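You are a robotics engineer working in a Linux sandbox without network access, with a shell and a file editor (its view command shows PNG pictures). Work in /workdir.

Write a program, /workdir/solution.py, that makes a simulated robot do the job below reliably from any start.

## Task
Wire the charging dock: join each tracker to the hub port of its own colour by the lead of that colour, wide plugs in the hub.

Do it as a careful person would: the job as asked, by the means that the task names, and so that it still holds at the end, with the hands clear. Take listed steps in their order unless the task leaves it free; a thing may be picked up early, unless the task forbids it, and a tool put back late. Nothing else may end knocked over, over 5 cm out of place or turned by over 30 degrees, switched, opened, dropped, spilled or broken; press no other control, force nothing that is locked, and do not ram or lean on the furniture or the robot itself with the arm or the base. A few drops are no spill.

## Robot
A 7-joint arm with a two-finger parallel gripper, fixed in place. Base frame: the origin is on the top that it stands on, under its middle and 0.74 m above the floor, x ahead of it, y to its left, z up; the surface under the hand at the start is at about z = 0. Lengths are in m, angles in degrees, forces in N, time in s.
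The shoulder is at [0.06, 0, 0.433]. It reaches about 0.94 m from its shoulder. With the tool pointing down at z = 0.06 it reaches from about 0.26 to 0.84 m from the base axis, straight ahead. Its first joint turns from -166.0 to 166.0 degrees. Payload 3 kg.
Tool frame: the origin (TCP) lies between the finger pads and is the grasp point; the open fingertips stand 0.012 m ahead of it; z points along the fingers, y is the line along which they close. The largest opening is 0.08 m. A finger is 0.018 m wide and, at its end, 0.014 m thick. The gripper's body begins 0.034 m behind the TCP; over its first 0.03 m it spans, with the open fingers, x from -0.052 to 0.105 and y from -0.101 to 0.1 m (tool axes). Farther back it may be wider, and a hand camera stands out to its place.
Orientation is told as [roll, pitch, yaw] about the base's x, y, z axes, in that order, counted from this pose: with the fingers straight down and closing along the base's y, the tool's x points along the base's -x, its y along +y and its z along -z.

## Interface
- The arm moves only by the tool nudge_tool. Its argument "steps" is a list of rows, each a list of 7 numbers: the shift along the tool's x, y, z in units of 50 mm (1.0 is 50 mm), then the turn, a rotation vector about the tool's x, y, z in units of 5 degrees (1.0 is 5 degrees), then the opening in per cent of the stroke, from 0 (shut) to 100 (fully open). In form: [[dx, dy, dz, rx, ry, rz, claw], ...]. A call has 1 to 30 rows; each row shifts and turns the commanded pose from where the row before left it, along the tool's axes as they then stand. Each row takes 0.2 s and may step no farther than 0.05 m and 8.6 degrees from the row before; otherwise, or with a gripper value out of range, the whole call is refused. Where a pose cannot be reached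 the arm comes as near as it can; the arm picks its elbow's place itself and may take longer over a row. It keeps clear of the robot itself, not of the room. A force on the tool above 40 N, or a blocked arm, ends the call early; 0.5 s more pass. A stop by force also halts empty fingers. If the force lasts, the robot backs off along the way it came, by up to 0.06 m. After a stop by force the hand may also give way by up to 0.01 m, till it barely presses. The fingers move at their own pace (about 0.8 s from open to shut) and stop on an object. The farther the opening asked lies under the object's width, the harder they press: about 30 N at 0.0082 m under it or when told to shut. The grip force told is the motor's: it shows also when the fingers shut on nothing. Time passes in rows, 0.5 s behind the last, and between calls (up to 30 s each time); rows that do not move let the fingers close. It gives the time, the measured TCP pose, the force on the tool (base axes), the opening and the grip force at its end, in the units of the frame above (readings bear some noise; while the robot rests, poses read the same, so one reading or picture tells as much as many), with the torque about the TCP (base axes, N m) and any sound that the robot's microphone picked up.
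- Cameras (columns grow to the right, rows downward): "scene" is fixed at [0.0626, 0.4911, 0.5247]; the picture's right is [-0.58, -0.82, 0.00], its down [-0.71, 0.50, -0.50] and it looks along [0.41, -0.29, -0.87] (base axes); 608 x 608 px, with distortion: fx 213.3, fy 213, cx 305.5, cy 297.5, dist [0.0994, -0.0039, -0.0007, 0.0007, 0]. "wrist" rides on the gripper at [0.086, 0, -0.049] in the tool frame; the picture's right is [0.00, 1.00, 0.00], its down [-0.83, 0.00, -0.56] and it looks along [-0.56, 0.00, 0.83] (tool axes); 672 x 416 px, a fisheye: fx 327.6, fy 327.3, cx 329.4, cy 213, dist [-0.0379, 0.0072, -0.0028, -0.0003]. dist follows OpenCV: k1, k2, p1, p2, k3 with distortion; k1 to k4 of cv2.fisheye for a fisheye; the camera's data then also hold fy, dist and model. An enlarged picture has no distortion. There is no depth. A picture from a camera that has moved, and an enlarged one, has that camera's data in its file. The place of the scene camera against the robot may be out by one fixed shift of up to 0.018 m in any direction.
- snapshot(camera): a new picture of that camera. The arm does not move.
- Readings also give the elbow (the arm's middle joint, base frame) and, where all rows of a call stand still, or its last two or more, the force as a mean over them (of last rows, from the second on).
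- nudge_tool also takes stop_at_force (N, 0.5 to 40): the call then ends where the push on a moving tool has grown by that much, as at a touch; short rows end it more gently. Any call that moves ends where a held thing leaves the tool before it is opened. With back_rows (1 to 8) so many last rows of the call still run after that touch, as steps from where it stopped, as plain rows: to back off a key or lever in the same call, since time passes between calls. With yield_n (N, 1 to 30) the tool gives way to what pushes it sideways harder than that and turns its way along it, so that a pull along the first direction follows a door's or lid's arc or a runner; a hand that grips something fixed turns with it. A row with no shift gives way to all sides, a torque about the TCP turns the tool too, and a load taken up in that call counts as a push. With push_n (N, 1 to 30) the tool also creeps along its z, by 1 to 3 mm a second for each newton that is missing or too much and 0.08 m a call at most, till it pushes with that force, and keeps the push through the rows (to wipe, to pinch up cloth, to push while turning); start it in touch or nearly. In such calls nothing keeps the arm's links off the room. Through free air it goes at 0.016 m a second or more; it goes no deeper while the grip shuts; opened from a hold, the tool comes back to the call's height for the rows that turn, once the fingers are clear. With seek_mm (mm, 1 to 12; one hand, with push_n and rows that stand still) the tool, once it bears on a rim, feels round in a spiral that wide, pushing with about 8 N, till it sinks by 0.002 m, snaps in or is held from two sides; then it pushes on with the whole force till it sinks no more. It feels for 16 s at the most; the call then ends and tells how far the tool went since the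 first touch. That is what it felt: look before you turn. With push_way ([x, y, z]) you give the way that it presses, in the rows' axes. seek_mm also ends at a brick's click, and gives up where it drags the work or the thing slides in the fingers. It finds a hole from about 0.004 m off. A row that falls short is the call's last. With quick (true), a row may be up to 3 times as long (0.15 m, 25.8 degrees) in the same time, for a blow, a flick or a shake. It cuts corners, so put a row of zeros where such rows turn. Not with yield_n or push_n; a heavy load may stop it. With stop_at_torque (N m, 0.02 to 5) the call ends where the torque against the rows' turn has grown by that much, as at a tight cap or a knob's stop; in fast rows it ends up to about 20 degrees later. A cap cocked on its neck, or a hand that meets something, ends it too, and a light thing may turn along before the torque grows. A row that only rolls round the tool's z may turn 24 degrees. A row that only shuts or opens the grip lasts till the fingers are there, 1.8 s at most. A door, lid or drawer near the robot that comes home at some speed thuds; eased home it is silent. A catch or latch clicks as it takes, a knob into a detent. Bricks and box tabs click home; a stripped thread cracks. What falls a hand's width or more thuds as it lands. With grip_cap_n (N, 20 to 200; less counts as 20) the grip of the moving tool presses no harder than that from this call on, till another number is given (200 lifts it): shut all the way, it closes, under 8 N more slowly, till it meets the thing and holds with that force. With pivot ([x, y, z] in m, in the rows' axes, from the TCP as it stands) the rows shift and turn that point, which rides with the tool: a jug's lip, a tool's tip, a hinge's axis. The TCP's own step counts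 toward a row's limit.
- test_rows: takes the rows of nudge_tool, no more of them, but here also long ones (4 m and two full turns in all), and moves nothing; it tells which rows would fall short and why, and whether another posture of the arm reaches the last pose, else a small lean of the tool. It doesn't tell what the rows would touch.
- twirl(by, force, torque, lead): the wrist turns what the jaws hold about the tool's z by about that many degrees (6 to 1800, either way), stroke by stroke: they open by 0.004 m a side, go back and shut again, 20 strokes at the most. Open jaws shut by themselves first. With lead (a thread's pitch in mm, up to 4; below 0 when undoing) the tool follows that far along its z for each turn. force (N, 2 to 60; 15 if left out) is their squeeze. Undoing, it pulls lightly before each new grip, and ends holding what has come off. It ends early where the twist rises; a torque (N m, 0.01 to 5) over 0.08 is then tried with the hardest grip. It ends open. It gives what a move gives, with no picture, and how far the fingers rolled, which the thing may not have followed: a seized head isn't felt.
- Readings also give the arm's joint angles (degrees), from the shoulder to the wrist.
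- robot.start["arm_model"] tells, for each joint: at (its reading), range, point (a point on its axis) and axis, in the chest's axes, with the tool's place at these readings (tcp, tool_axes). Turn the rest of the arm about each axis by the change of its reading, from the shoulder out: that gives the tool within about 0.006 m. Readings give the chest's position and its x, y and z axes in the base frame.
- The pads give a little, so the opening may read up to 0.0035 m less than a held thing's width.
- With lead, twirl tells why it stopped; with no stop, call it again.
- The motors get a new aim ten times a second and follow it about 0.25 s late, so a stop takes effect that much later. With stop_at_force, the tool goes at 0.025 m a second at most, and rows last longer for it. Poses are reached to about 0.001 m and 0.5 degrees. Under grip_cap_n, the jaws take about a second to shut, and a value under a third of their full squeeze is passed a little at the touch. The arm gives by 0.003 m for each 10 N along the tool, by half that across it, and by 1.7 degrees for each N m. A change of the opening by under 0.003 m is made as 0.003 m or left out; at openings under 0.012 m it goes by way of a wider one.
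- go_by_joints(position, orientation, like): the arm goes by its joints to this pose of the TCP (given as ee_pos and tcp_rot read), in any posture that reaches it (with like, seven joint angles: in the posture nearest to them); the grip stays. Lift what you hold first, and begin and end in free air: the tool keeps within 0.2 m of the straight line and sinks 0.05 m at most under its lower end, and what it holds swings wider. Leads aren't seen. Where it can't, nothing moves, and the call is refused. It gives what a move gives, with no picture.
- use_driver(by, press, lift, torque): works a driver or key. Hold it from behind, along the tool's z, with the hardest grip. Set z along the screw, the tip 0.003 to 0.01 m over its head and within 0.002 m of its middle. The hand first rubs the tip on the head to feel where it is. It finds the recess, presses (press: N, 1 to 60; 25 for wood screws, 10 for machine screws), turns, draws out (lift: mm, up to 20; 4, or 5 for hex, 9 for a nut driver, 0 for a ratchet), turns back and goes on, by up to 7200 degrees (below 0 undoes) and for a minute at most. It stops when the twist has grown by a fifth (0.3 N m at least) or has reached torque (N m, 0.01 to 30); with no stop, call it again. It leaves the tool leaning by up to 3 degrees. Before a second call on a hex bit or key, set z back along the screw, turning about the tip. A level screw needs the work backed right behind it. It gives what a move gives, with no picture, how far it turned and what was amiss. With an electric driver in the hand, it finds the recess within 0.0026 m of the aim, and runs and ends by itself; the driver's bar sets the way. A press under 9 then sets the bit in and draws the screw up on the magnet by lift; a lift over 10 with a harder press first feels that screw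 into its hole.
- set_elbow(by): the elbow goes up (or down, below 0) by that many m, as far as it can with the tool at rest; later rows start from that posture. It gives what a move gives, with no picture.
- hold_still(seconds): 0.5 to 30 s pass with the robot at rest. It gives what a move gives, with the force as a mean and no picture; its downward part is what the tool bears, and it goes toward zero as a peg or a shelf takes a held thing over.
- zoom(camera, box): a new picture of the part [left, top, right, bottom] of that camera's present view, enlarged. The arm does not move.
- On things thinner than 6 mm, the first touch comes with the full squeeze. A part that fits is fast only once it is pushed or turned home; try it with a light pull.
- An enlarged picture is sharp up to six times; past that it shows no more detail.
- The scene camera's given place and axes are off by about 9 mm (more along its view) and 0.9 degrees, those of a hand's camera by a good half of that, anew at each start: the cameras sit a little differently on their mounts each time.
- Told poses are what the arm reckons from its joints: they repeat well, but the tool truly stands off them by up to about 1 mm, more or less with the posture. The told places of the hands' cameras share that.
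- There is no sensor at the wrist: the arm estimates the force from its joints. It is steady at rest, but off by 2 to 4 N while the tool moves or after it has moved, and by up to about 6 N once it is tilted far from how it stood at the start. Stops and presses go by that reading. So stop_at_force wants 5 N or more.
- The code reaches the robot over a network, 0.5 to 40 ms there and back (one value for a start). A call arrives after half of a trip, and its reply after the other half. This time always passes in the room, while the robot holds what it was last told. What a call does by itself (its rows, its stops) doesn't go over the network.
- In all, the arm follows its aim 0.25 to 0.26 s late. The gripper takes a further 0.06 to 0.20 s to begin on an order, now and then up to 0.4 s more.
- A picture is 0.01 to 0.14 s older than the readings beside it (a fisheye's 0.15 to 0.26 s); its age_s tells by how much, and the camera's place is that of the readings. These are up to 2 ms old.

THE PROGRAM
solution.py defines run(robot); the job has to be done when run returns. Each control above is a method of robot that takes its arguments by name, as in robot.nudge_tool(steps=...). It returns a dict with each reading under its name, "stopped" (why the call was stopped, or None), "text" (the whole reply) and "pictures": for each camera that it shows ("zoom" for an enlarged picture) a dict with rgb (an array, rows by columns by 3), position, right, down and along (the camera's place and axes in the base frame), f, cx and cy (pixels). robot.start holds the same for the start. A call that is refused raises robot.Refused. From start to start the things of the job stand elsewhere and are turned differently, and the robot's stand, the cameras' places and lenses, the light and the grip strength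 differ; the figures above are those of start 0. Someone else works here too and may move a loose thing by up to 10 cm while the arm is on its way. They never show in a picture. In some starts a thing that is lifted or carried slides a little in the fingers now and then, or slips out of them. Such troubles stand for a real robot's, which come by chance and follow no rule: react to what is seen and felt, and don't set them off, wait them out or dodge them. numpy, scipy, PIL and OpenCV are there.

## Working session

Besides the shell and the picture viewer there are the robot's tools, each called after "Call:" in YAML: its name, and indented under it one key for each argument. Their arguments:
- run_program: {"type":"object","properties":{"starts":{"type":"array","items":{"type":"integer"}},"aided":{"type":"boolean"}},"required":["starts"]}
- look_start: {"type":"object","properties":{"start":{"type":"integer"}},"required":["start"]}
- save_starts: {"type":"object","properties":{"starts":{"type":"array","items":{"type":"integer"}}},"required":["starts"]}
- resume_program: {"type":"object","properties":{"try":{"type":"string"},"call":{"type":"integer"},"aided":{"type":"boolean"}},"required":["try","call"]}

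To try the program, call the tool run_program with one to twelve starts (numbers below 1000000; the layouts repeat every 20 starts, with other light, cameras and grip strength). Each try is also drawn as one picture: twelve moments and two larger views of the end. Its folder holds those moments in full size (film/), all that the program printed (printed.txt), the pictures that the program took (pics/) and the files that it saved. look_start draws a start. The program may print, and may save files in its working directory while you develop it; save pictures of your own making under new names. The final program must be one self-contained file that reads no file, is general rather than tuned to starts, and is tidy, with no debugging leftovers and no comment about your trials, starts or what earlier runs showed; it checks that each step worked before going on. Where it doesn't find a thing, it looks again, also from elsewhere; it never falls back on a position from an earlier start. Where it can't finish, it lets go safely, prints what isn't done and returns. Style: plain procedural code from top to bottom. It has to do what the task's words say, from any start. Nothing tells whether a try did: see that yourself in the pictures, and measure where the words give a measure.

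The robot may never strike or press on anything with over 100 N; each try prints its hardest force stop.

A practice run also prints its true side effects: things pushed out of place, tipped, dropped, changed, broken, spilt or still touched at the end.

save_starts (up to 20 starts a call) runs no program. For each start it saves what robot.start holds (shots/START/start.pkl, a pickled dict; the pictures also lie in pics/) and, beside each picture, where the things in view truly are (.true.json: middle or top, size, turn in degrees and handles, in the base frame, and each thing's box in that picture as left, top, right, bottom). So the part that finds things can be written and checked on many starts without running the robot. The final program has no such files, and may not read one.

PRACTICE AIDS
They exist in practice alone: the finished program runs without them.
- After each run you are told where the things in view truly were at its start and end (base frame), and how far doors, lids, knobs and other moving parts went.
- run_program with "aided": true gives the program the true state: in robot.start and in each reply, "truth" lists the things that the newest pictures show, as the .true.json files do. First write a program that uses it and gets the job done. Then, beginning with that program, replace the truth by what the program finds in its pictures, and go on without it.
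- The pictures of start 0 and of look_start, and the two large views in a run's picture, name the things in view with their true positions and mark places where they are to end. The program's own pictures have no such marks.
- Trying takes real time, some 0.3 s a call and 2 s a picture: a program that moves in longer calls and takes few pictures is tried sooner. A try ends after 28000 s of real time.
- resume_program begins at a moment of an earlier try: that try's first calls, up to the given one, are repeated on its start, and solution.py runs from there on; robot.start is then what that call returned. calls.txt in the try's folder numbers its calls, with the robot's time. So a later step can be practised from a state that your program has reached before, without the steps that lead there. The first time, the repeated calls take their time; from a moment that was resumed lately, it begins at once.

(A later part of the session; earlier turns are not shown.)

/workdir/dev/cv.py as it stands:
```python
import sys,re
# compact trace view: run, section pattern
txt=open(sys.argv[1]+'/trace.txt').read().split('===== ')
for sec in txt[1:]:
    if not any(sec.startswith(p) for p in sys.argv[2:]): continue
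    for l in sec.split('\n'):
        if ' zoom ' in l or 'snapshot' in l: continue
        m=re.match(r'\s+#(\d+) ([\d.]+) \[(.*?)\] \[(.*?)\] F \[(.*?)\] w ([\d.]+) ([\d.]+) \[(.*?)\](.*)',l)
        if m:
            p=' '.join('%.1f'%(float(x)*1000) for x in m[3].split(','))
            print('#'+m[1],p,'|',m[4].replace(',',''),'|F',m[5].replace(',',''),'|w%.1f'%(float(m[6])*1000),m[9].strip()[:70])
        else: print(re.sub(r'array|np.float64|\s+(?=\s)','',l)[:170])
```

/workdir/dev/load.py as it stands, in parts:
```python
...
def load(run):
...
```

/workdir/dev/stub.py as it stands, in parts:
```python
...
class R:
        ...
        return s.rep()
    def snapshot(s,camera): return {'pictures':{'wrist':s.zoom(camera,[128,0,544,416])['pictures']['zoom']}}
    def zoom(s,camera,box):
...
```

```bash
cd /workdir; python3 dev/cv.py runs/013_start21 '' | cut -c1-150 | head -230
```

```text
green wide 0.98 [-14. 100.9] 16 False 0.54
 #25 test_rows every row is in reach
grip ([-0.004, 14.0, 0.0, 0.031, 0.022, 1.0, 0.448], 3.57) 4.01 refused 0
#26 368.0 346.1 55.1 | 0.2 13.8 105.5 |F 0.3 0.9 0.3 |w21.8 
#27 368.1 346.8 14.7 | 0.2 13.9 105.5 |F 1.0 1.5 0.1 |w21.8 
#28 360.0 376.1 14.9 | -0.2 14.2 105.4 |F 0.2 1.5 0.0 |w21.8 
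#29 359.9 376.0 14.9 | -0.2 14.3 105.4 |F 0.3 1.3 -0.1 |w14.9 
#30 316.6 330.5 90.3 | -0.3 14.2 89.8 |F 0.4 1.6 -1.5 |w14.9 
in hand wide 0.88 [-0.5 1.7 -0. -4. 0. ] 0.88 [-0.5 0.9 0.8 -2.5 8.5] False
in hand narrow 0.63 [ 1. 1.7 0. 61.6 0. ] 0.62 [ 0.8 -0.3 2.1 56.1 27.1] False
#32 317.1 299.2 44.4 | -0.2 14.2 90.4 |F 0.9 0.6 -1.4 |w14.9 
#33 316.6 289.6 44.9 | -0.7 11.3 90.9 |F 0.5 0.7 -1.5 |w14.9 snap stopped in row 3: it sank and bears again, or is held from two si
seek snap 1.5 [-0.0004, -0.0072, 0.0005]
#34 316.6 289.6 44.8 | -0.7 11.3 90.9 |F 0.0 0.4 -1.5 |w19.0 
#35 316.7 288.7 90.9 | -0.7 11.2 90.9 |F -0.1 1.1 -1.5 |w19.0 
#36 316.8 381.0 124.2 | 0.1 30.2 90.0 |F 0.4 0.9 -1.8 |w19.0 
seat green wide 0.88 [-0.4 -1.5 0. 15. 0. ]
#38 547.7 380.9 104.6 | 0.2 30.1 90.0 |F -0.7 0.7 -1.3 |w19.0 

red narrow 0.95 [173.4 59.9] -7 False -0.52
 #40 test_rows every row is in reach
grip ([-0.004, 14.0, 0.0, 0.0, 0.018, 1.0, 0.0], 0.0) 0.0 refused 0
#41 548.5 335.4 55.3 | 0.0 14.1 82.7 |F 0.7 0.4 -0.4 |w19.0 
#42 548.1 335.1 14.3 | 0.0 14.1 82.7 |F -0.4 0.1 -0.2 |w19.0 
#43 549.0 334.9 15.5 | -0.2 13.7 82.7 |F 0.4 0.2 0.5 |w11.3 
#44 492.7 329.2 89.7 | -0.3 13.8 90.1 |F 0.1 0.4 -1.1 |w11.3 
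in hand wide 0.4 [ 1.1 2. 0. 19.2 0. ] 0.6 [ 0.5 8.2 -5.7 43.9 -197.7] True
in hand narrow 0.71 [-0.5 2.9 0. -1.4 0. ] 0.83 [ -0.5 -1.5 3.5 1.5 -13.9] True
#46 492.7 298.8 41.2 | -0.5 14.4 90.0 |F -0.1 1.0 -0.1 |w11.3 
#47 492.8 288.3 45.0 | -1.1 11.1 90.0 |F -0.5 1.5 0.5 |w11.3 snap stopped in row 3: it sank and bears again, or is held from two si
seek snap -3.0 [0.0001, -0.007, 0.0029]
#48 492.8 288.3 45.0 | -1.1 11.1 90.1 |F -0.3 0.7 0.7 |w15.4 
#49 492.9 287.8 90.7 | -1.2 11.1 90.1 |F -0.4 1.8 -0.7 |w15.4 
#50 492.6 381.6 124.3 | 0.2 30.2 90.1 |F -0.3 1.5 -1.5 |w15.4 
seat red narrow 0.62 [-0.3 -0.8 0. 3.3 0. ]
#52 96.3 378.1 104.0 | -0.2 30.1 89.9 |F 1.1 0.7 -1.0 |w15.4 

white narrow 0.9 [-277.3 57.1] -3 False -0.34
 #54 test_rows every row is in reach
grip ([-0.004, 14.0, 0.0, 0.0, 0.018, 1.0, 0.0], 0.0) 0.03 refused 0
#55 97.9 332.6 89.4 | 0.1 13.8 86.4 |F -0.2 1.0 -0.7 |w18.2 
#56 97.8 332.3 15.3 | 0.1 13.9 86.4 |F -0.3 0.9 0.9 |w18.2 
#57 97.7 332.3 15.3 | 0.1 13.9 86.4 |F -0.4 1.1 1.0 |w11.3 
#58 185.2 329.6 90.8 | -0.1 14.4 89.8 |F 0.4 0.7 -1.0 |w11.3 
in hand wide 0.8 [ 0.8 2.9 0. 71.3 0. ] 0.78 [ 0.5 3.3 -4.1 53.2 -311.4] True
in hand narrow 1.03 [ -0.4 2.3 -0. -22.2 0. ] 1.07 [ -0.4 -1.5 0.6 0.7 -280.8] True
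#60 184.3 302.7 42.5 | -0.2 30.2 89.7 |F -0.5 1.0 -2.1 |w11.3 
#61 185.1 293.5 41.0 | 0.3 25.9 89.5 |F 0.2 -1.0 -0.5 |w11.3 stopped in row 3: it sank and bears again, or is held from two sides; 
seek -0.5 [0.0003, -0.0043, -0.0018]
#62 185.1 290.1 43.6 | 0.0 23.5 89.9 |F -0.6 -0.1 0.3 |w11.3 snap stopped in row 5: the force on the tool changed by as much as was
#63 185.1 290.3 43.3 | 0.0 24.2 89.8 |F 0.8 -7.8 4.5 |w11.3 
#64 185.1 290.3 43.3 | 0.0 24.2 89.8 |F 0.0 0.9 -1.8 |w15.4 
#65 185.0 293.8 89.2 | 0.2 23.4 89.9 |F -0.1 -0.2 -1.9 |w15.4 
#66 184.2 381.1 124.7 | -0.5 30.0 89.6 |F -0.5 0.9 -1.0 |w15.4 
seat white narrow 0.99 [-0.1 -1. 0. -6.1 0. ]
#68 207.0 448.2 103.8 | 0.3 30.1 90.0 |F -0.8 0.9 -0.2 |w15.4 

blue narrow 0.95 [-168. 126.4] -48 False -0.51
 #70 test_rows every row is in reach
grip ([-0.004, 25.0, 0.0, 0.0, 0.018, 1.0, 0.05], 1.08) 1.13 refused 0
#71 209.6 401.0 55.5 | 0.0 25.2 42.2 |F 0.2 -0.1 -0.9 |w18.2 
#72 209.9 400.9 17.3 | 0.2 25.1 42.4 |F -2.0 -1.8 3.9 |w18.2 
#73 209.1 401.9 17.3 | 0.4 25.1 42.6 |F -2.7 0.6 1.9 |w11.5 
#74 256.7 330.7 90.3 | 0.1 25.0 89.9 |F 0.4 2.1 -0.5 |w11.5 
in hand wide 0.49 [ 0.9 0.7 0. 59. 0. ] 0.62 [ 0.4 4.7 -5.9 35.4 -245.9] True
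in hand narrow 0.83 [ -0.4 0.9 -0. -11.9 0. ] 0.82 [ -0.4 -0.8 2.6 -12.4 6.2] False
#76 257.9 297.4 46.9 | 0.1 25.0 90.8 |F -0.5 1.7 -1.1 |w11.5 
#77 257.0 289.1 47.2 | -0.3 22.4 90.3 |F 0.7 1.9 -1.3 |w11.3 snap stopped in row 3: it sank and bears again, or is held from two si
seek snap -0.5 [-0.0003, -0.0058, 0.0]
#78 257.0 289.1 47.2 | -0.3 22.4 90.3 |F 0.1 0.9 -0.8 |w15.4 
#79 256.9 288.4 90.1 | -0.3 22.4 90.3 |F -0.5 0.8 -1.6 |w15.4 
#80 256.5 380.8 124.7 | -0.2 29.9 89.7 |F -0.2 0.2 -1.5 |w15.4 
seat blue narrow 0.58 [-0.5 -1.5 0. 8.8 0. ]
#82 426.2 402.1 104.7 | -0.2 29.8 89.7 |F -0.4 0.7 -0.5 |w15.4 

yellow narrow 0.91 [51.7 80.9] 7 False -0.37
 #84 test_rows every row is in reach
grip ([-0.004, 14.0, 0.0, 0.011, 0.018, 1.0, 0.288], 0.09) 0.38 refused 0
#85 427.4 345.1 55.9 | -0.3 14.0 96.6 |F 1.0 0.9 0.2 |w18.2 
#86 427.4 345.4 14.7 | -0.2 14.0 96.6 |F 0.7 1.3 -0.2 |w18.2 
#87 426.2 356.1 14.8 | -0.2 14.0 96.7 |F -0.7 0.9 -0.7 |w18.2 
#88 426.0 356.2 14.9 | 0.1 14.4 96.7 |F -0.6 1.2 -0.3 |w11.5 
#89 564.6 329.6 89.0 | 0.0 14.4 90.0 |F -0.4 1.1 0.1 |w11.3 
in hand wide 0.45 [ 0.9 0.1 -0. 69.4 0. ] 0.57 [ 0.3 6.5 -6.9 40.2 -164.4] True
in hand narrow 0.81 [-0.5 0.2 0. -2.4 0. ] 0.83 [-0.4 -2.4 2.5 -3.6 13. ] False
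#91 564.7 297.9 44.0 | 0.0 14.3 90.0 |F -0.4 1.8 -0.8 |w11.3 
#92 564.3 288.2 45.6 | 0.3 10.5 92.0 |F -0.3 4.1 -0.8 |w11.3 snap stopped in row 3: it sank and bears again, or is held from two si
seek snap -1.2 [-0.0001, -0.0061, 0.0015]
#93 564.3 288.3 45.5 | 0.3 10.5 92.0 |F 0.0 3.0 -0.9 |w15.4 
#94 564.2 288.2 89.9 | 0.3 10.5 92.0 |F 1.0 1.5 -0.4 |w15.4 
#95 564.3 381.0 124.1 | 0.1 30.2 90.1 |F 1.1 0.6 -0.5 |w15.4 
seat yellow narrow 0.58 [-0.2 0.9 0. 51.8 0. ]
#97 158.8 370.2 103.1 | 0.0 30.1 90.1 |F 0.2 2.0 -0.9 |w15.4 

white wide 0.94 [-213.4 49.5] -40 False 0.38
 #99 test_rows every row is in reach
grip ([-0.009, 14.0, 0.524, 0.0, 0.04, 1.0, 1.197], 1.38) 2.58 refused 0
#100 167.2 328.2 54.6 | -0.1 14.2 80.3 |F 0.3 1.2 -0.3 |w39.4 
#101 167.5 328.1 15.1 | -0.1 14.2 80.3 |F -0.7 1.0 1.4 |w39.4 
#102 167.6 327.9 15.6 | -0.2 14.3 80.3 |F -0.4 -0.4 2.5 |w14.9 
#103 405.0 334.3 90.0 | -0.2 13.7 89.9 |F 0.6 1.9 -0.6 |w14.9 pop
in hand wide 0.87 [-0.4 -1.4 -0. 3.6 0. ] 0.93 [ -0.4 -5. 1.7 -0.6 -138. ] True
#105 404.1 311.0 41.7 | 0.0 21.6 89.8 |F 1.0 1.4 -0.7 |w14.9 
#106 401.7 308.6 43.3 | -0.5 21.6 90.1 |F 1.3 7.0 0.2 |w14.9 
seek 7.7 [-0.0019, -0.0012, 0.0012]
#107 404.0 337.1 88.5 | 0.1 21.5 89.8 |F -0.6 1.6 -1.4 |w14.9 
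in hand wide 0.95 [-0.2 -0.1 -0. -4.2 0. ] 0.98 [ -0.3 -3.2 4.7 -9.6 137. ] True
#109 404.0 314.2 39.2 | 0.0 13.8 90.3 |F 0.4 1.3 -0.1 |w14.9 
#110 404.8 305.6 37.5 | -1.0 11.3 89.4 |F 0.5 1.7 0.3 |w14.6 stopped in row 3: it sank and bears again, or is held from two sides; 
seek 2.0 [0.0004, -0.0028, -0.0017]
#111 404.2 299.8 41.6 | -1.2 9.8 89.8 |F -0.3 33.0 -0.7 |w14.6 
#112 404.3 299.9 41.1 | -0.9 11.4 89.4 |F 4.1 -2.8 -1.5 |w14.6 
#113 404.4 300.0 41.1 | -0.6 11.6 89.3 |F 2.6 1.7 0.9 |w14.6 stopped in row 3: the force on the tool changed by as much as was aske
#114 403.7 300.3 41.9 | -1.2 11.4 89.2 |F 2.0 1.1 0.7 |w18.7 
#115 403.6 299.6 90.5 | -1.2 11.4 89.2 |F -0.5 1.8 -2.2 |w18.7 
#116 402.4 381.4 125.6 | 0.2 30.1 90.2 |F 0.9 0.0 -1.1 |w18.7 
seat white wide 0.81 [-0.2 3.3 0. 4.2 0. ]
#118 564.6 460.5 185.0 | -0.2 29.8 89.9 |F 0.2 0.5 -1.0 |w18.7 
#120 353.3 459.9 184.6 | -0.3 29.8 90.0 |F 0.7 -0.5 -0.9 |w18.7 
#122 142.7 461.3 185.4 | 0.0 30.2 90.0 |F 0.1 0.1 -1.1 |w18.7 
survey [('rw', 0.7, 229, 49, 24), ('yw', 0.7, 108, 89, -68), ('gn', 0.46, -75, 34, 33), ('bw', 0.63, -125, 51, -46), ('ww', 0.8, -150, 53, -77)]
#124 224.5 373.9 104.0 | 0.1 30.2 90.0 |F 0.0 0.0 -1.7 |w18.7 

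white wide 0.82 [-152.3 55.4] -65 False 0.08
 #126 test_rows every row is in reach
grip ([-0.028, 25.0, 0.524, 0.0, 0.04, 0.0, 4.177], 35.64) 39.87 refused 0
#127 248.0 339.1 56.0 | 0.2 25.1 55.1 |F -0.1 0.7 -1.1 |w39.6 
#128 248.6 339.3 22.0 | 0.1 25.0 55.1 |F 0.1 1.5 0.5 |w39.6 stopped in row 9: the force on the tool changed by as much as was aske
take failed 6.2 0.0396
#129 248.6 339.0 90.4 | 0.2 25.0 55.1 |F 1.5 -0.1 -1.1 |w39.6 
#130 222.0 376.6 104.0 | 0.1 29.8 89.7 |F 0.3 0.3 -1.0 |w39.6 

white wide 0.75 [-151.7 52.6] -70 False 0.08
 #132 test_rows every row is in reach
grip ([-0.028, 7.0, 0.785, 0.0, 0.055, 0.0, 5.367], 28.18) 33.79 refused 0
#133 248.9 333.7 54.6 | 0.0 7.0 65.6 |F -0.2 2.0 0.6 |w54.7 
#134 249.8 334.3 16.5 | -0.1 6.9 65.6 |F -0.1 1.0 2.2 |w54.7 stopped in row 9: the force on the tool changed by as much as was aske
#135 249.2 333.7 17.0 | -0.3 6.9 65.2 |F 1.6 -0.7 1.0 |w14.6 
 #136 test_rows every row is in reach
put down [ -170. 100. 4. -1571. 0.]
#137 205.0 400.1 56.4 | 0.0 6.9 89.5 |F 0.2 0.4 0.0 |w14.6 pop
#138 204.6 399.9 16.8 | 0.0 7.0 89.5 |F 0.4 1.0 0.1 |w14.6 
#139 204.7 399.9 16.8 | 0.0 6.9 89.5 |F 0.3 1.2 0.6 |w18.7 
#140 204.4 399.8 90.1 | -0.1 6.9 89.5 |F 0.5 1.7 -1.0 |w18.7 
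#141 304.7 351.5 105.0 | 0.3 30.2 90.1 |F 0.7 2.0 -1.3 |w18.7 
#143 229.9 400.1 103.6 | 0.2 30.2 90.1 |F 0.5 1.0 -1.2 |w18.7 

green narrow 0.95 [-144.2 78.5] 8 False -0.38
 #145 test_rows every row is in reach
grip ([0.016, 40.0, 0.0, 0.0, 0.018, 0.0, 3.23], 0.0) 3.23 refused 0
#146 232.9 334.2 56.7 | -0.3 40.1 97.8 |F -1.0 -0.4 -2.0 |w18.7 
#147 232.9 334.0 17.2 | -0.2 40.0 97.9 |F 0.3 -0.2 -0.6 |w18.7 stopped in row 9: the force on the tool changed by as much as was aske
#148 232.9 334.0 17.2 | -0.2 40.1 97.9 |F 0.4 -0.3 -0.7 |w11.3 
 #149 test_rows every row is in reach
put down [ -230. 60. 4. -1571. 0.]
#150 199.3 327.4 90.1 | -0.2 39.9 95.0 |F -0.7 -0.9 0.1 |w0.0 stopped in row 5: the held thing left the tool; the commanded pose is 
#151 199.2 327.6 90.0 | -0.2 39.8 94.9 |F -0.3 0.0 0.0 |w12.0 
#152 199.2 327.4 90.1 | -0.1 39.9 94.9 |F -0.4 0.2 -1.4 |w12.0 
#153 144.5 380.7 104.5 | 0.1 29.9 90.2 |F 0.1 0.5 -1.1 |w12.0 
#155 228.3 390.1 105.1 | 0.2 29.9 90.2 |F -0.5 0.7 -1.4 |w12.0 

green narrow 0.95 [-148.1 70.2] -1 False -0.53
 #157 test_rows every row is in reach
grip ([0.016, 25.0, 0.262, 0.0, 0.026, 0.0, 3.354], 0.04) 3.55 refused 0
#158 226.4 326.5 55.8 | -0.3 25.3 103.6 |F -0.7 0.3 -0.4 |w25.9 
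#159 226.0 325.8 16.5 | -0.3 25.3 103.6 |F -1.3 1.1 -0.6 |w25.9 
#160 226.0 325.9 16.0 | -0.3 25.3 103.6 |F -1.6 1.3 -0.7 |w11.3 
 #161 test_rows every row is in reach
put down [ -230. 60. 4. -1571. 0.]
#162 144.5 316.0 56.0 | 0.0 24.9 90.2 |F 0.0 1.1 -1.4 |w11.3 
#163 145.0 316.5 17.4 | -0.1 24.8 89.9 |F -0.6 0.9 3.5 |w11.3 
#164 144.5 315.8 16.2 | -0.1 24.8 89.9 |F -0.1 2.4 -0.8 |w15.4 
#165 144.9 316.0 91.1 | -0.1 24.7 89.9 |F 1.0 0.9 -0.5 |w15.1 
#166 144.2 380.7 104.4 | 0.0 30.1 90.0 |F -0.5 0.6 -0.7 |w15.1 

green narrow 0.83 [-225.3 60.8] -32 False -0.23
 #168 test_rows every row is in reach
grip ([-0.004, 25.0, 0.175, 0.021, 0.023, 1.0, 0.54], 2.0) 2.6 refused 0
#169 141.0 318.4 55.2 | 0.1 25.2 67.7 |F 0.5 -0.2 -1.9 |w23.3 
#170 140.4 318.4 15.3 | 0.1 25.2 67.8 |F 1.4 1.0 -0.1 |w23.3 
#171 151.4 336.3 15.5 | 0.1 25.2 67.7 |F 0.9 1.2 0.1 |w23.3 
#172 151.4 336.3 15.5 | 0.1 25.2 67.7 |F 0.9 1.4 0.0 |w11.5 
#173 112.2 329.9 90.4 | 0.1 25.1 89.9 |F 0.4 0.9 -2.9 |w11.5 
in hand narrow 0.45 [ 0.1 22.7 0. -73.4 0. ] 0.58 [ -0.1 20.3 7.3 -33.6 -308.1] True
 #175 test_rows every row is in reach
put down [ -260. 60. 4. -1571. 0.]
#176 114.2 335.5 55.0 | 0.1 25.1 89.9 |F -0.1 1.3 -0.9 |w11.5 
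#177 114.9 336.4 32.7 | 0.1 25.0 89.9 |F -1.1 0.3 1.3 |w11.5 stopped in row 7: the force on the tool changed by as much as was aske
#178 114.9 336.4 32.7 | 0.1 25.0 89.9 |F -1.1 0.5 -1.0 |w15.6 
#179 114.4 335.4 89.4 | 0.1 24.9 89.9 |F 0.9 0.8 -0.7 |w15.6 
#180 176.2 395.3 104.8 | -0.1 30.3 89.9 |F 0.2 -0.2 -2.1 |w15.6 
#182 141.0 383.8 105.2 | -0.4 29.8 89.8 |F 0.9 0.5 -1.3 |w15.6 

blue wide 0.86 [-232.7 63.6] -17 False -0.3
 #184 test_rows every row is in reach
grip ([0.016, 40.0, 0.262, 0.0, 0.03, 0.0, 3.504], 0.66) 4.16 refused 0
#185 137.0 320.0 55.8 | -0.1 39.9 87.7 |F 0.7 0.3 -2.1 |w29.5 
#186 136.6 320.4 16.4 | 0.0 39.8 87.8 |F -0.5 1.0 -0.9 |w29.5 
#187 136.6 320.3 16.3 | 0.0 39.8 87.8 |F 0.4 1.1 -1.7 |w0.0 
#188 136.6 320.3 16.3 | 0.0 39.8 87.8 |F 0.4 1.1 -1.4 |w30.0 
take failed 0.3 0.03
#189 136.5 319.6 90.2 | 0.0 39.8 87.8 |F 0.0 0.6 -2.4 |w30.0 
#190 376.2 422.0 180.0 | 0.5 30.2 90.2 |F -0.8 1.4 -0.1 |w30.0 
Not done: these plugs are not in their ports: wide red, wide yellow, wide white, wide blue, narrow green
```

View /workdir/runs/013_start21/film.png

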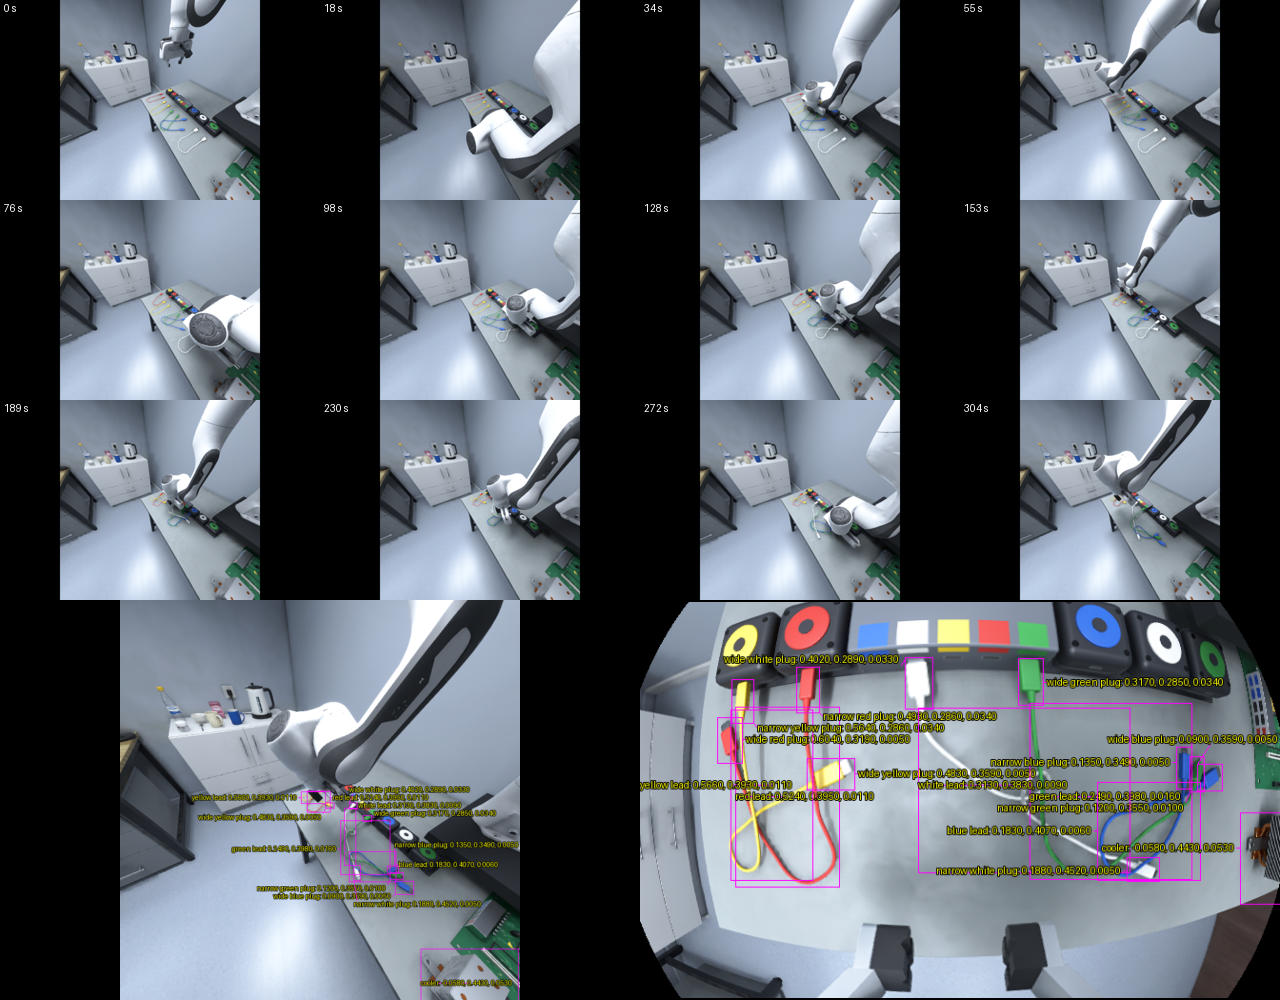

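```bash
cd /workdir; cat dev/load.py; ls runs/013_start21/pics | head -80 | tr '\n' ' '; python3 dev/cv.py runs/013_start28 '' | grep -v '^#[0-9]* [-0-9. ]*|[^|]*|[^|]*|w[0-9.]* *$' | cut -c1-150 | head -230
```

```text
import pickle, glob, cv2, numpy as np
def load(run):
    L=[]; f=open(run+'/log.pkl','rb')
    while True:
        try: L.append(pickle.load(f))
        except EOFError: break
    files=sorted(x for x in glob.glob(run+'/pics/*.png') if not x.split('/')[-1].startswith('000'))
    k=0
    for n,kw,r in L[1:]:
        for c,p in r.get('pictures',{}).items():
            if k<len(files): p['file']=files[k]
            k+=1
    return L
def pics(L):
    out=[]
    for n,kw,r in L[1:]:
        for c,p in r.get('pictures',{}).items():
            if 'file' in p: out.append(p)
    return out
def rgb(p):
    return dict(p,rgb=cv2.imread(p['file'])[:,:,::-1].copy())
def src(*names):
    return ''.join(open('src/'+n).read() for n in names)
000_scene.json 000_scene.png 000_wrist.json 000_wrist.png 002_wrist.json 002_wrist.png 004_zoom.json 004_zoom.png 007_zoom.json 007_zoom.png 009_zoom.json 009_zoom.png 011_zoom.json 011_zoom.png 014_zoom.json 014_zoom.png 016_zoom.json 016_zoom.png 019_zoom.json 019_zoom.png 021_zoom.json 021_zoom.png 024_zoom.json 024_zoom.png 026_zoom.json 026_zoom.png 029_zoom.json 029_zoom.png 037_zoom.json 037_zoom.png 045_zoom.json 045_zoom.png 048_zoom.json 048_zoom.png 055_zoom.json 055_zoom.png 062_zoom.json 062_zoom.png 065_zoom.json 065_zoom.png 072_zoom.json 072_zoom.png 083_zoom.json 083_zoom.png 085_zoom.json 085_zoom.png 092_zoom.json 092_zoom.png 100_zoom.json 100_zoom.png 102_zoom.json 102_zoom.png 111_zoom.json 111_zoom.png 118_zoom.json 118_zoom.png 120_zoom.json 120_zoom.png 127_zoom.json 127_zoom.png 133_zoom.json 133_zoom.png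 143_zoom.json 143_zoom.png 145_zoom.json 145_zoom.png 148_zoom.json 148_zoom.png 150_zoom.json 150_zoom.png 152_zoom.json 152_zoom.png 159_zoom.json 159_zoom.png 171_zoom.json 171_zoom.png 173_zoom.json 173_zoom.png 184_zoom.json 184_zoom.png white narrow 0.89 [-284. 42.5] 21 False -0.37
 #32 test_rows every row is in reach
grip ([-0.005, 35.0, 0.0, 0.0, 0.018, 1.0, 0.3], 0.0) 0.66 refused 0
in hand wide 0.81 [ -1.4 -0.3 0. -66.2 0. ] 0.93 [ -1.1 1.2 -6.9 -61.7 -116.6] True
in hand narrow 1.04 [-0.2 -0.4 -0. 9.5 0. ] 1.08 [ -0.1 -1. 1.3 5. -91.6] True
#39 85.0 241.0 45.0 | -0.4 36.7 89.5 |F -0.7 3.7 3.4 |w11.6 snap stopped in row 3: it sank and bears again, or is held from two si
seek snap -2.2 [0.0007, -0.0066, 0.0016]
seat white narrow 0.96 [ 0.4 -1.4 0. -2.8 0. ]

red narrow 0.98 [ 85.4 141. ] 10 False -0.54
 #46 test_rows every row is in reach
grip ([-0.009, 14.0, 0.0, 0.0, 0.018, 1.0, 0.1], 1.11) 1.21 refused 0
in hand wide 0.35 [ 0.4 -0. 0. 49.1 0. ] 0.58 [ 0.4 7.2 -8.7 44.7 -232.2] True
in hand narrow 0.89 [-0.3 -0.1 -0. 4.4 0. ] 0.89 [-0.3 -0.8 0.8 4.4 16.5] False
#53 393.2 242.7 46.2 | 0.0 12.7 89.7 |F 0.4 0.8 3.0 |w11.2 snap stopped in row 3: it sank and bears again, or is held from two si
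seek snap -2.2 [-0.0003, -0.0059, 0.0003]
seat red narrow 0.68 [ 0.2 -1.4 0. -7.7 0. ]

yellow wide 0.81 [ 22.6 115.6] -5 False 0.39
 #60 test_rows every row is in reach
grip ([0.016, 40.0, 0.0, 0.0, 0.022, 0.0, 3.23], 0.9) 4.13 refused 0
#62 296.0 321.5 18.1 | -0.1 40.1 85.0 |F 0.4 1.2 3.7 |w22.1 stopped in row 9: the force on the tool changed by as much as was aske
 #64 test_rows every row is in reach
put down [ -5. 60. 4. -1571. 0.]

yellow wide 0.98 [-4.1 60.5] -12 False 0.39
 #71 test_rows every row is in reach
grip ([-0.005, 35.0, 0.349, 0.031, 0.033, 1.0, 1.235], 6.61) 7.95 refused 0
in hand wide 0.93 [-0.4 -3.8 0. 15. 0. ] 0.92 [ -0.3 -4. 0.6 14.4 -44.8] False
in hand narrow 0.62 [-0.4 -3.7 -0. 12.8 0. ] 0.61 [ -0.4 -3.5 -0.4 12.2 -108.8] True
#79 275.0 243.3 47.7 | -0.3 31.9 89.3 |F 0.0 2.5 0.9 |w14.9 snap stopped in row 3: it sank and bears again, or is held from two si
seek snap -1.9 [-0.0001, -0.006, 0.0014]
seat yellow wide 0.7 [-0.3 -1.8 0. 3.8 0. ]

green wide 0.98 [98.8 50.4] -4 False 0.31
 #86 test_rows every row is in reach
grip ([-0.004, 25.0, 0.175, 0.0, 0.027, 1.0, 0.172], 1.68) 1.85 refused 0
#90 216.2 280.0 90.5 | -0.2 24.9 89.8 |F 0.8 1.6 2.8 |w14.9 pop
in hand wide 0.93 [-0. -1.3 0. 11.5 0. ] 0.91 [ 0. -1. -0.7 10.2 13.7] False
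in hand narrow 0.59 [-0.3 -1.2 -0. -7.5 0. ] 0.6 [ -1. -1.8 0.8 -44.3 30.7] False
#93 217.4 238.4 48.7 | 0.0 20.4 89.6 |F 2.8 3.3 0.2 |w14.5 snap stopped in row 3: it sank and bears again, or is held from two si
seek snap -3.3 [0.0, -0.0081, 0.0015]
seat green wide 0.9 [ 0.6 -1.6 0. 0.4 0. ]

blue wide 0.98 [-118.8 107.3] -17 False 0.48
 #100 test_rows would fall short: row 3, 4, 5 (row 3: joint 5 at its end (1 is at the shoulder); short by 0.002 m and 8.0 degrees; no clear posture re
 #101 test_rows every row is in reach
grip ([-0.028, 25.0, 3.142, 0.0, 0.012, 0.0, 4.08], 0.28) 4.36 refused 1
take failed 0.3 0.0125

blue narrow 0.96 [-176.2 125.3] -17 False -0.51
 #109 test_rows every row is in reach
grip ([-0.004, 25.0, 0.0, 0.031, 0.018, 1.0, 0.498], 1.5) 2.0 refused 0
#114 117.8 328.8 91.3 | 0.1 25.0 78.0 |F 0.5 2.1 2.4 |w0.0 stopped in row 6: the held thing left the tool; the commanded pose is 
survey [('rw', 0.91, 194, 127, 73), ('yn', 0.7, -90, 84, -27), ('gn', 0.78, 38, 41, 29), ('bw', 0.7, -120, 108, -17), ('bn', 0.7, -178, 124, -12), ('w

blue wide 0.98 [-120.3 107.3] -17 False 0.39
 #125 test_rows every row is in reach
grip ([-0.025, 7.0, 0.0, -0.002, 0.012, 1.0, 0.5], 1.17) 1.9 refused 0
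in hand wide 0.9 [ 0.6 0.9 -0. 35.6 0. ] 0.91 [ 0.6 1.8 -1.2 34.1 -5. ] False
in hand narrow 0.65 [ -0.8 0.8 0. -21.8 0. ] 0.67 [-0.4 -2.5 4.1 -8.4 97.6] True
#133 332.9 258.8 45.6 | -0.4 4.2 89.2 |F 1.4 2.4 -0.2 |w4.6 snap stopped in row 3: it sank and bears again, or is held from two si
seek snap -1.6 [-0.0004, -0.007, 0.0002]
seat blue wide 0.76 [-0.3 -1.3 0. 9.1 0. ]

red wide 0.98 [193.6 126.6] 73 False 0.49
 #140 test_rows every row is in reach
grip ([-0.025, 7.0, 0.0, -0.002, 0.012, 1.0, 0.5], 0.22) 0.72 refused 0
in hand wide 0.91 [ -0.9 0.7 -0. -25.8 0. ] 0.92 [ -0.9 1.5 -1. -27.7 -1.7] False
#148 246.2 258.6 45.6 | -0.4 3.4 90.8 |F 2.0 1.6 1.7 |w4.6 snap stopped in row 3: it sank and bears again, or is held from two si
seek snap -2.0 [0.0001, -0.0076, 0.0013]
seat red wide 0.76 [ 0.1 -1.2 0. 4.8 0. ]

yellow narrow 0.95 [-90.9 82.9] -27 False -0.37
 #155 test_rows every row is in reach
grip ([-0.025, 7.0, 0.0, -0.002, 0.012, 1.0, 0.5], 0.7) 1.2 refused 0
in hand narrow 0.91 [ 0.4 0.2 -0. 32.2 0. ] 0.91 [ 0.4 -1. 1.5 31.5 10. ] False
seek 3.6 [-0.0011, -0.0005, -0.0022]
#164 464.3 257.3 43.9 | -0.8 5.1 89.0 |F 7.2 37.7 -1.1 |w5.0 snap
seat yellow narrow 0.61 [-0.9 -0.7 0. 3.2 0. ]

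green narrow 0.98 [36.6 40.2] 36 False -0.39
 #172 test_rows every row is in reach
grip ([-0.028, 40.0, 0.0, 0.0, 0.018, 0.0, 3.23], 52.76) 55.98 refused 0
take failed -0.0 0.0182

green narrow 0.98 [36.2 39.8] 42 False -0.55
 #180 test_rows every row is in reach
grip ([-0.028, 7.0, 2.618, 0.0, 0.035, 0.0, 4.997], 54.19) 59.31 refused 0
#182 293.0 281.6 20.9 | -0.1 6.9 -77.4 |F 0.3 0.5 5.2 |w35.3 stopped in row 8: the force on the tool changed by as much as was aske
take failed 6.6 0.0353

green narrow 0.97 [38. 35.1] 45 False -0.39
 #186 test_rows every row is in reach
grip ([-0.018, 7.0, 2.356, 0.0, 0.049, 0.0, 6.217], 52.94) 59.64 refused 0
#188 300.1 269.0 42.5 | 0.3 6.8 -90.4 |F 0.4 -0.6 5.3 |w49.2 stopped in row 5: the force on the tool changed by as much as was aske
take failed 28.2 0.0492

blue narrow 0.93 [-167.4 117.4] -65 False -0.32
 #192 test_rows every row is in reach
grip ([-0.005, 35.0, 0.0, 0.011, 0.018, 1.0, 0.588], 0.54) 1.13 refused 0
in hand narrow 0.93 [-0.3 -0.6 -0. 18.6 0. ] 0.91 [ -0.3 -1.5 2.9 17.3 -14.3] False
#200 157.1 240.7 47.1 | -0.5 32.6 89.3 |F 0.3 2.8 6.0 |w11.6 snap stopped in row 3: it sank and bears again, or is held from two si
seek snap -1.3 [0.0, -0.005, 0.0006]
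seat blue narrow 0.67 [ 0.7 -1.2 0. -36.3 0. ]
Not done: these plugs are not in their ports: wide white, narrow green
```

```bash
cd /workdir; python3 dev/cv.py runs/013_start32 '' | grep -v '^#[0-9]* [-0-9. ]*|[^|]*|[^|]*|w[0-9.]* *$' | cut -c1-150 | head -230
```

```text
red narrow 0.97 [180.5 55. ] 17 False -0.38
 #23 test_rows every row is in reach
grip ([-0.004, 14.0, 0.0, 0.0, 0.018, 1.0, 0.0], 0.0) 0.0 refused 0
in hand wide 0.45 [ 2. 0.8 -0. 25.8 0. ] 0.61 [ 1.3 8.3 -7.3 51.6 -237.2] True
in hand narrow 0.84 [ 0.1 0.9 0. -1.9 0. ] 0.81 [ 0.1 -0.5 0.7 -0.7 -59.6] False
#30 492.7 287.3 44.3 | 0.1 12.2 90.7 |F -0.5 1.1 -0.9 |w11.4 snap stopped in row 3: it sank and bears again, or is held from two si
seek snap -0.6 [0.0004, -0.0053, 0.0004]
seat red narrow 0.62 [-0.5 -0.8 0. 3.4 0. ]

blue narrow 0.97 [-182. 44.2] -2 False -0.38
 #37 test_rows every row is in reach
grip ([-0.004, 25.0, 0.0, 0.0, 0.018, 1.0, 0.05], 0.03) 0.08 refused 0
in hand wide 0.59 [ 1.6 0.4 0. 84.3 0. ] 0.72 [ 1.3 4.5 -6.1 63.8 -170.6] True
in hand narrow 0.85 [-0.2 0.3 0. -6. 0. ] 0.86 [-0.2 -0.2 0.8 -6.2 3.2] False
#44 256.5 287.9 46.9 | -0.5 21.2 90.3 |F -0.8 0.1 -0.8 |w11.4 snap stopped in row 3: it sank and bears again, or is held from two si
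seek snap -1.1 [-0.0005, -0.0055, 0.0014]
seat blue narrow 0.58 [-0.3 -1.3 0. -3.7 0. ]

white narrow 0.83 [-271. 138.7] 17 False -0.48
 #51 test_rows every row is in reach
grip ([-0.004, 14.0, 0.0, 0.0, 0.018, 1.0, 0.0], 0.0) 0.06 refused 0
#53 103.0 411.9 14.3 | 0.0 14.2 107.0 |F -0.5 -1.3 1.6 |w18.4 stopped in row 16: the force on the tool changed by as much as was ask
in hand wide 0.8 [ 1.5 2.3 -0. 82.4 0. ] 0.69 [ 1.7 7.6 1.8 99.2 -35.6] False
in hand narrow 1.01 [ 0.2 1.4 -0. 10.8 0. ] 1.06 [ -0. -1.3 -0.4 10.3 -281.5] True
#58 185.1 293.1 39.1 | -0.4 27.9 89.4 |F 0.2 -1.0 -0.4 |w11.4 stopped in row 3: it sank and bears again, or is held from two sides; 
seek 0.3 [-0.0006, -0.0031, -0.0034]
#59 184.8 290.0 40.8 | -0.2 25.5 89.7 |F -0.9 0.5 -1.3 |w11.4 snap stopped in row 5: the force on the tool changed by as much as was
seat white narrow 0.97 [ 0.1 -0.5 0. -1.6 0. ]

green wide 0.98 [40. 24.7] -4 False 0.32
 #67 test_rows every row is in reach
grip ([-0.004, 14.0, 0.0, 0.0, 0.022, 1.0, 0.0], 0.0) 0.0 refused 0
in hand wide 0.88 [ 0.2 1.2 -0. 7.9 0. ] 0.88 [ 0.2 2.2 -1. 7.2 2. ] False
in hand narrow 0.62 [ 1. 1.2 -0. 50.1 0. ] 0.6 [ 1.1 -0.3 1.4 54.8 47.6] False
#74 317.0 287.8 44.8 | -0.3 11.3 89.8 |F -1.1 0.8 0.3 |w15.0 snap stopped in row 3: it sank and bears again, or is held from two si
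seek snap 0.3 [0.0004, -0.0066, 0.0008]
seat green wide 0.88 [ 0.2 -1.3 0. -0.6 0. ]

yellow wide 0.92 [103.3 69.9] -4 False 0.38
 #81 test_rows every row is in reach
grip ([-0.004, 25.0, 0.0, 0.0, 0.022, 1.0, 0.05], 0.76) 0.82 refused 0
#83 478.8 346.0 18.2 | 0.1 25.4 86.2 |F -0.7 0.0 2.1 |w21.9 stopped in row 8: the force on the tool changed by as much as was aske
in hand wide 0.85 [-0. -0.6 -0. 7.6 0. ] 0.88 [ -0.1 -0.6 0.1 8.6 -43.5] False
in hand narrow 0.53 [ 0. -0.6 0. 10.2 0. ] 0.62 [ -1.1 -2.8 3.4 -44.3 27.1] True
#88 375.2 289.3 48.7 | -0.1 22.3 89.5 |F -0.2 0.5 -1.3 |w15.0 snap stopped in row 3: it sank and bears again, or is held from two si
seek snap -0.7 [0.0002, -0.0063, 0.0002]
seat yellow wide 0.58 [ -0.2 0.3 0. -16.6 0. ]

green narrow 0.98 [-23.6 31.2] 27 False -0.4
 #95 test_rows every row is in reach
grip ([-0.028, 7.0, 2.88, 0.0, 0.026, 0.0, 4.174], 52.98) 57.15 refused 0
#97 339.4 326.0 41.6 | -0.2 7.2 -78.3 |F -2.3 0.3 4.7 |w26.2 stopped in row 5: the force on the tool changed by as much as was aske
take failed 28.0 0.0262

green narrow 0.98 [-23.3 30.9] 28 False -0.38
 #101 test_rows every row is in reach
grip ([-0.028, 7.0, 2.88, 0.0, 0.026, 0.0, 4.174], 52.59) 56.96 refused 0
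#103 339.0 325.1 41.2 | -0.1 7.0 -77.6 |F -1.6 -1.5 6.1 |w26.2 stopped in row 5: the force on the tool changed by as much as was aske
take failed 27.6 0.0262

green narrow 0.98 [-23.2 30.7] 28 False -0.38
 #107 test_rows every row is in reach
grip ([-0.028, 7.0, 2.88, 0.0, 0.026, 0.0, 4.174], 52.18) 57.13 refused 0
#109 339.0 325.5 41.2 | -0.3 7.1 -77.5 |F -1.9 -0.3 4.1 |w26.2 stopped in row 5: the force on the tool changed by as much as was aske
take failed 27.6 0.0262

yellow narrow 0.91 [38.5 47.3] 30 False -0.35
 #113 test_rows every row is in reach
grip ([-0.004, 14.0, -0.175, 0.0, 0.023, 1.0, 0.122], 0.46) 0.59 refused 0
in hand narrow 0.84 [ 0.1 0.1 0. -7. 0. ] 0.83 [ 0. -2.3 1.4 -6.7 -70.8] False
#120 564.3 287.9 46.1 | -0.4 12.0 91.1 |F -1.0 0.3 -2.0 |w11.4 snap stopped in row 3: it sank and bears again, or is held from two si
seek snap -0.8 [0.0003, -0.0059, 0.0011]
seat yellow narrow 0.52 [ 0.1 0.2 -0. 58.4 0. ]

blue wide 0.75 [-119.1 41.9] -27 False 0.2
 #127 test_rows every row is in reach
grip ([-0.006, 43.0, 0.349, 0.0, 0.033, 1.0, 1.187], 7.6) 8.79 refused 0
#131 433.0 331.7 90.0 | 0.0 43.1 90.1 |F -2.2 -1.7 -0.8 |w15.1 pop
in hand wide 0.68 [ -0.2 -5.8 0. -15.6 0. ] 0.69 [ -0.2 -5.6 0.7 -0.4 -240.1] True
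#134 432.6 295.9 45.5 | -3.2 50.9 88.3 |F 0.6 -0.9 -1.0 |w15.1 snap stopped in row 3: it sank and bears again, or is held from two si
seek snap -3.0 [-0.0005, -0.015, 0.0006]
seat blue wide 0.76 [ 0.5 -1.5 0. -5.4 0. ]

white wide 0.9 [-176.6 49.5] -23 False 0.31
 #141 test_rows every row is in reach
grip ([-0.025, 7.0, 0.0, -0.002, 0.012, 1.0, 0.5], 0.0) 0.5 refused 0
take failed 0.6 0.0128

white wide 0.74 [-180.5 38.6] -22 False 0.21
 #150 test_rows every row is in reach
grip ([-0.025, 7.0, 0.0, -0.002, 0.012, 1.0, 0.5], 0.24) 0.97 refused 0
in hand wide 0.87 [ 2.4 -1. -0. 88.7 0. ] 0.94 [ 2. -2.4 2.7 114. 161.2] True
#158 406.4 282.8 58.2 | 1.3 -5.6 83.4 |F 0.6 3.7 -0.7 |w2.0 stopped in row 3: it sank and bears again, or is held from two sides; 
seek -28.3 [0.0009, -0.0259, 0.0109]
#159 406.1 282.4 58.6 | 1.0 -7.1 84.2 |F 0.0 3.9 0.4 |w2.0 stopped in row 5: the force on the tool passed its limit at 48 N (the 
in hand wide 0.88 [ -0.3 0.1 0. -13.3 0. ] 0.74 [ -1.4 -3.4 3.9 -47.6 131.5] True
#165 405.6 282.0 57.9 | 1.1 -4.9 84.3 |F -1.0 2.7 0.5 |w2.0 stopped in row 3: it sank and bears again, or is held from two sides; 
seek -29.0 [-0.0002, -0.0251, 0.0099]
#166 405.2 282.0 58.9 | 0.7 -6.4 85.2 |F 0.0 3.2 -0.4 |w2.0 stopped in row 5: the force on the tool passed its limit at 48 N (the 
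in hand wide 0.86 [ 0.6 0.5 0. 10.6 0. ] 0.88 [ -0.5 -5.8 3.7 7.4 -27.4] True
#172 405.9 282.1 58.4 | 0.8 -4.8 84.2 |F -0.8 2.4 -0.4 |w2.0 stopped in row 3: it sank and bears again, or is held from two sides; 
seek -34.9 [-0.0002, -0.0304, 0.0157]
#173 405.5 282.1 58.9 | 0.4 -6.1 85.3 |F -1.2 4.3 0.7 |w2.0 stopped in row 5: the force on the tool passed its limit at 46 N (the 
 #177 test_rows every row is in reach
put down [ -110. 80. 4. -1571. 0.]
Not done: these plugs are not in their ports: wide red, wide white, narrow green
```

```bash
cd /workdir; cat > dev/mont.py <<'E'
import sys; sys.path.insert(0,'dev')
from load import *
run=sys.argv[1]; L=load(run)
ims=[]
for a in sys.argv[2:]:
    n=int(a)
    while not any('file' in p for p in L[n][2].get('pictures',{}).values()) or L[n][0] not in('zoom','snapshot'): n+=1
    p=list(L[n][2]['pictures'].values())[0]
    im=cv2.imread(p['file']); s=600/im.shape[0]; im=cv2.resize(im,(600,600),interpolation=cv2.INTER_AREA)
    cv2.putText(im,'#%d'%n,(5,22),0,0.8,(0,0,255),2); ims.append(im)
c=min(3,len(ims))
while len(ims)%c: ims.append(0*ims[0])
cv2.imwrite('/tmp/m.png',np.vstack([np.hstack(ims[i:i+c]) for i in range(0,len(ims),c)]))
E
python3 dev/mont.py runs/013_start21 25 67 81 98 104 123
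```

```text
(no output)
```

View /tmp/m.png

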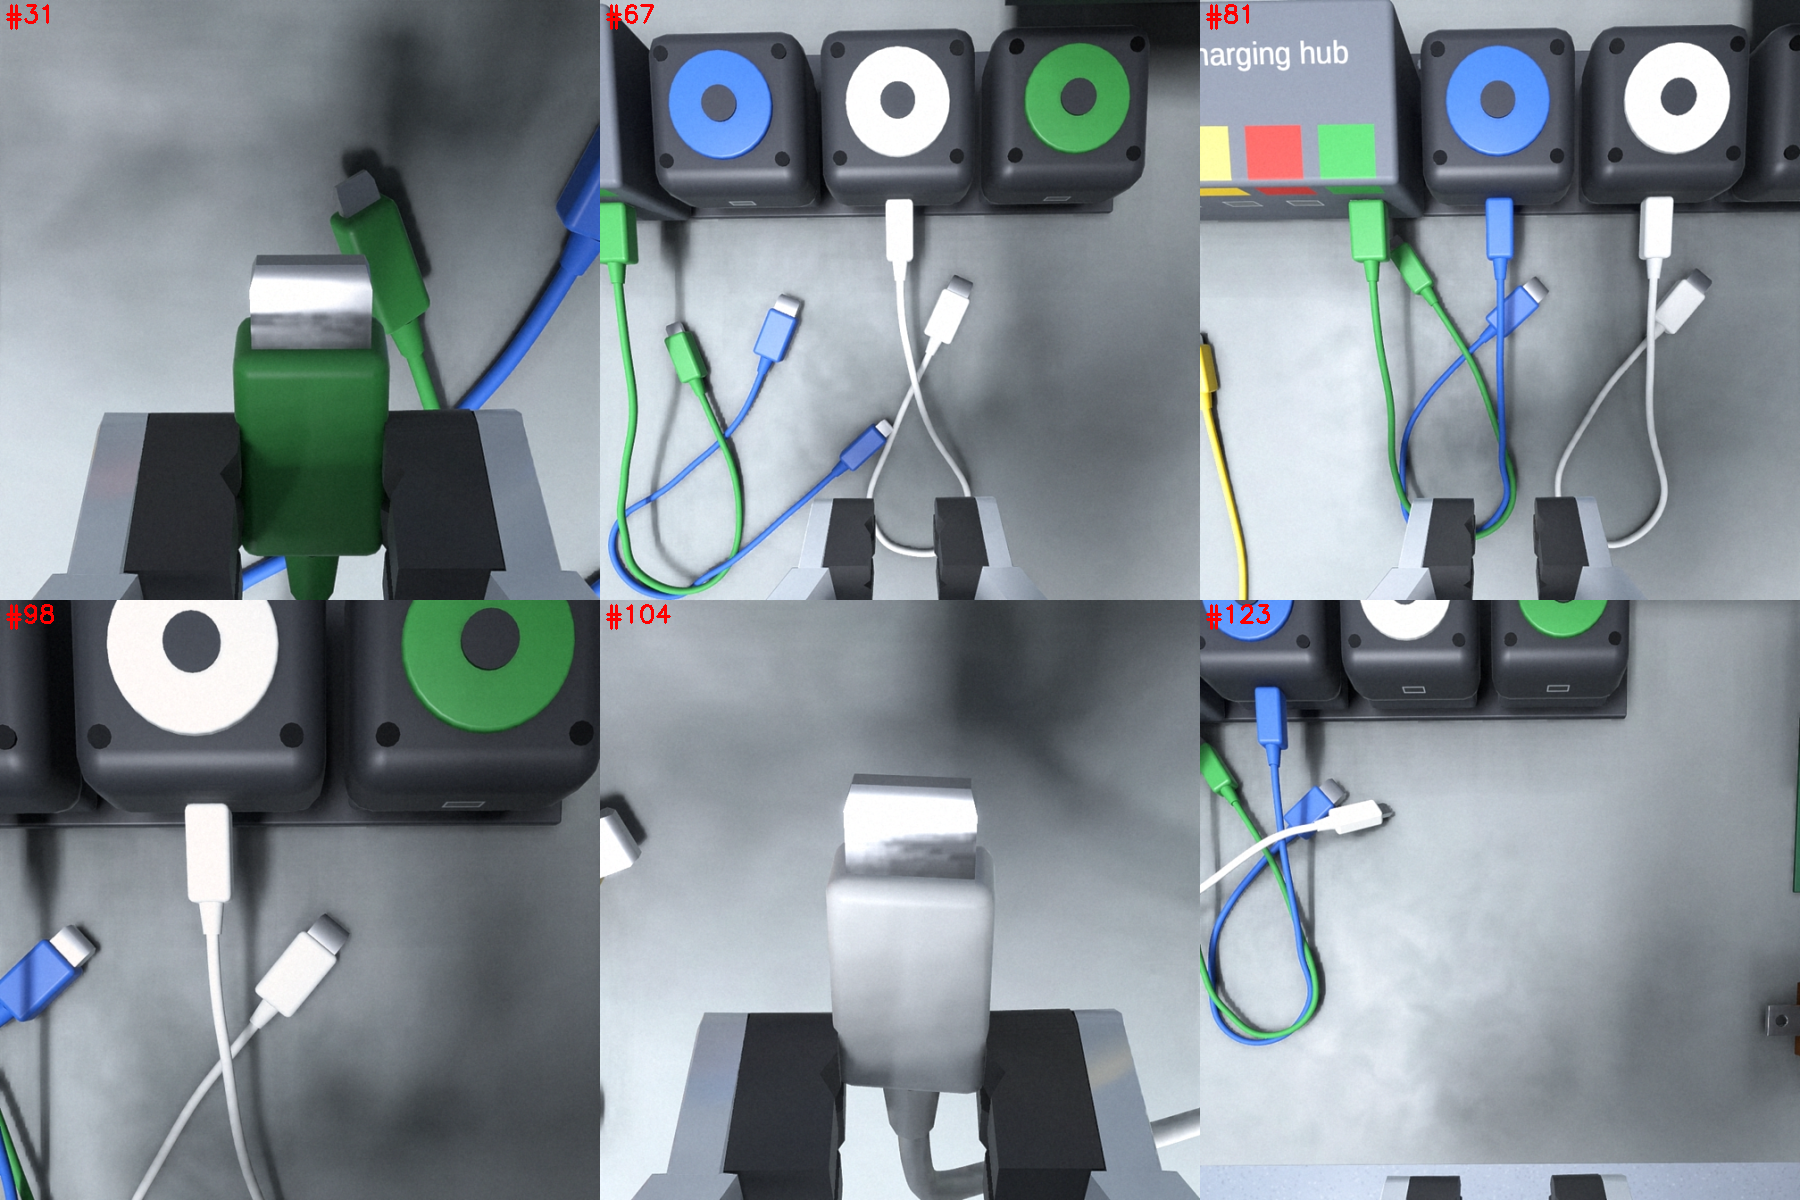

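```bash
cd /workdir; python3 dev/mont.py runs/013_start28 58 70 84 91 98 171; cp /tmp/m.png /tmp/m1.png;  python3 dev/mont.py runs/013_start32 49 94 112 126 132 140; python3 -c "import mujoco" ; python3 -c "import numba"; which gcc g++ cc clang
```

```text
Traceback (most recent call last):
  File "<string>", line 1, in <module>
    import numba
ModuleNotFoundError: No module named 'numba'
which: no gcc in (/usr/local/sbin:/usr/local/bin:/usr/sbin:/usr/bin:/sbin:/bin)
which: no g++ in (/usr/local/sbin:/usr/local/bin:/usr/sbin:/usr/bin:/sbin:/bin)
which: no cc in (/usr/local/sbin:/usr/local/bin:/usr/sbin:/usr/bin:/sbin:/bin)
which: no clang in (/usr/local/sbin:/usr/local/bin:/usr/sbin:/usr/bin:/sbin:/bin)
```

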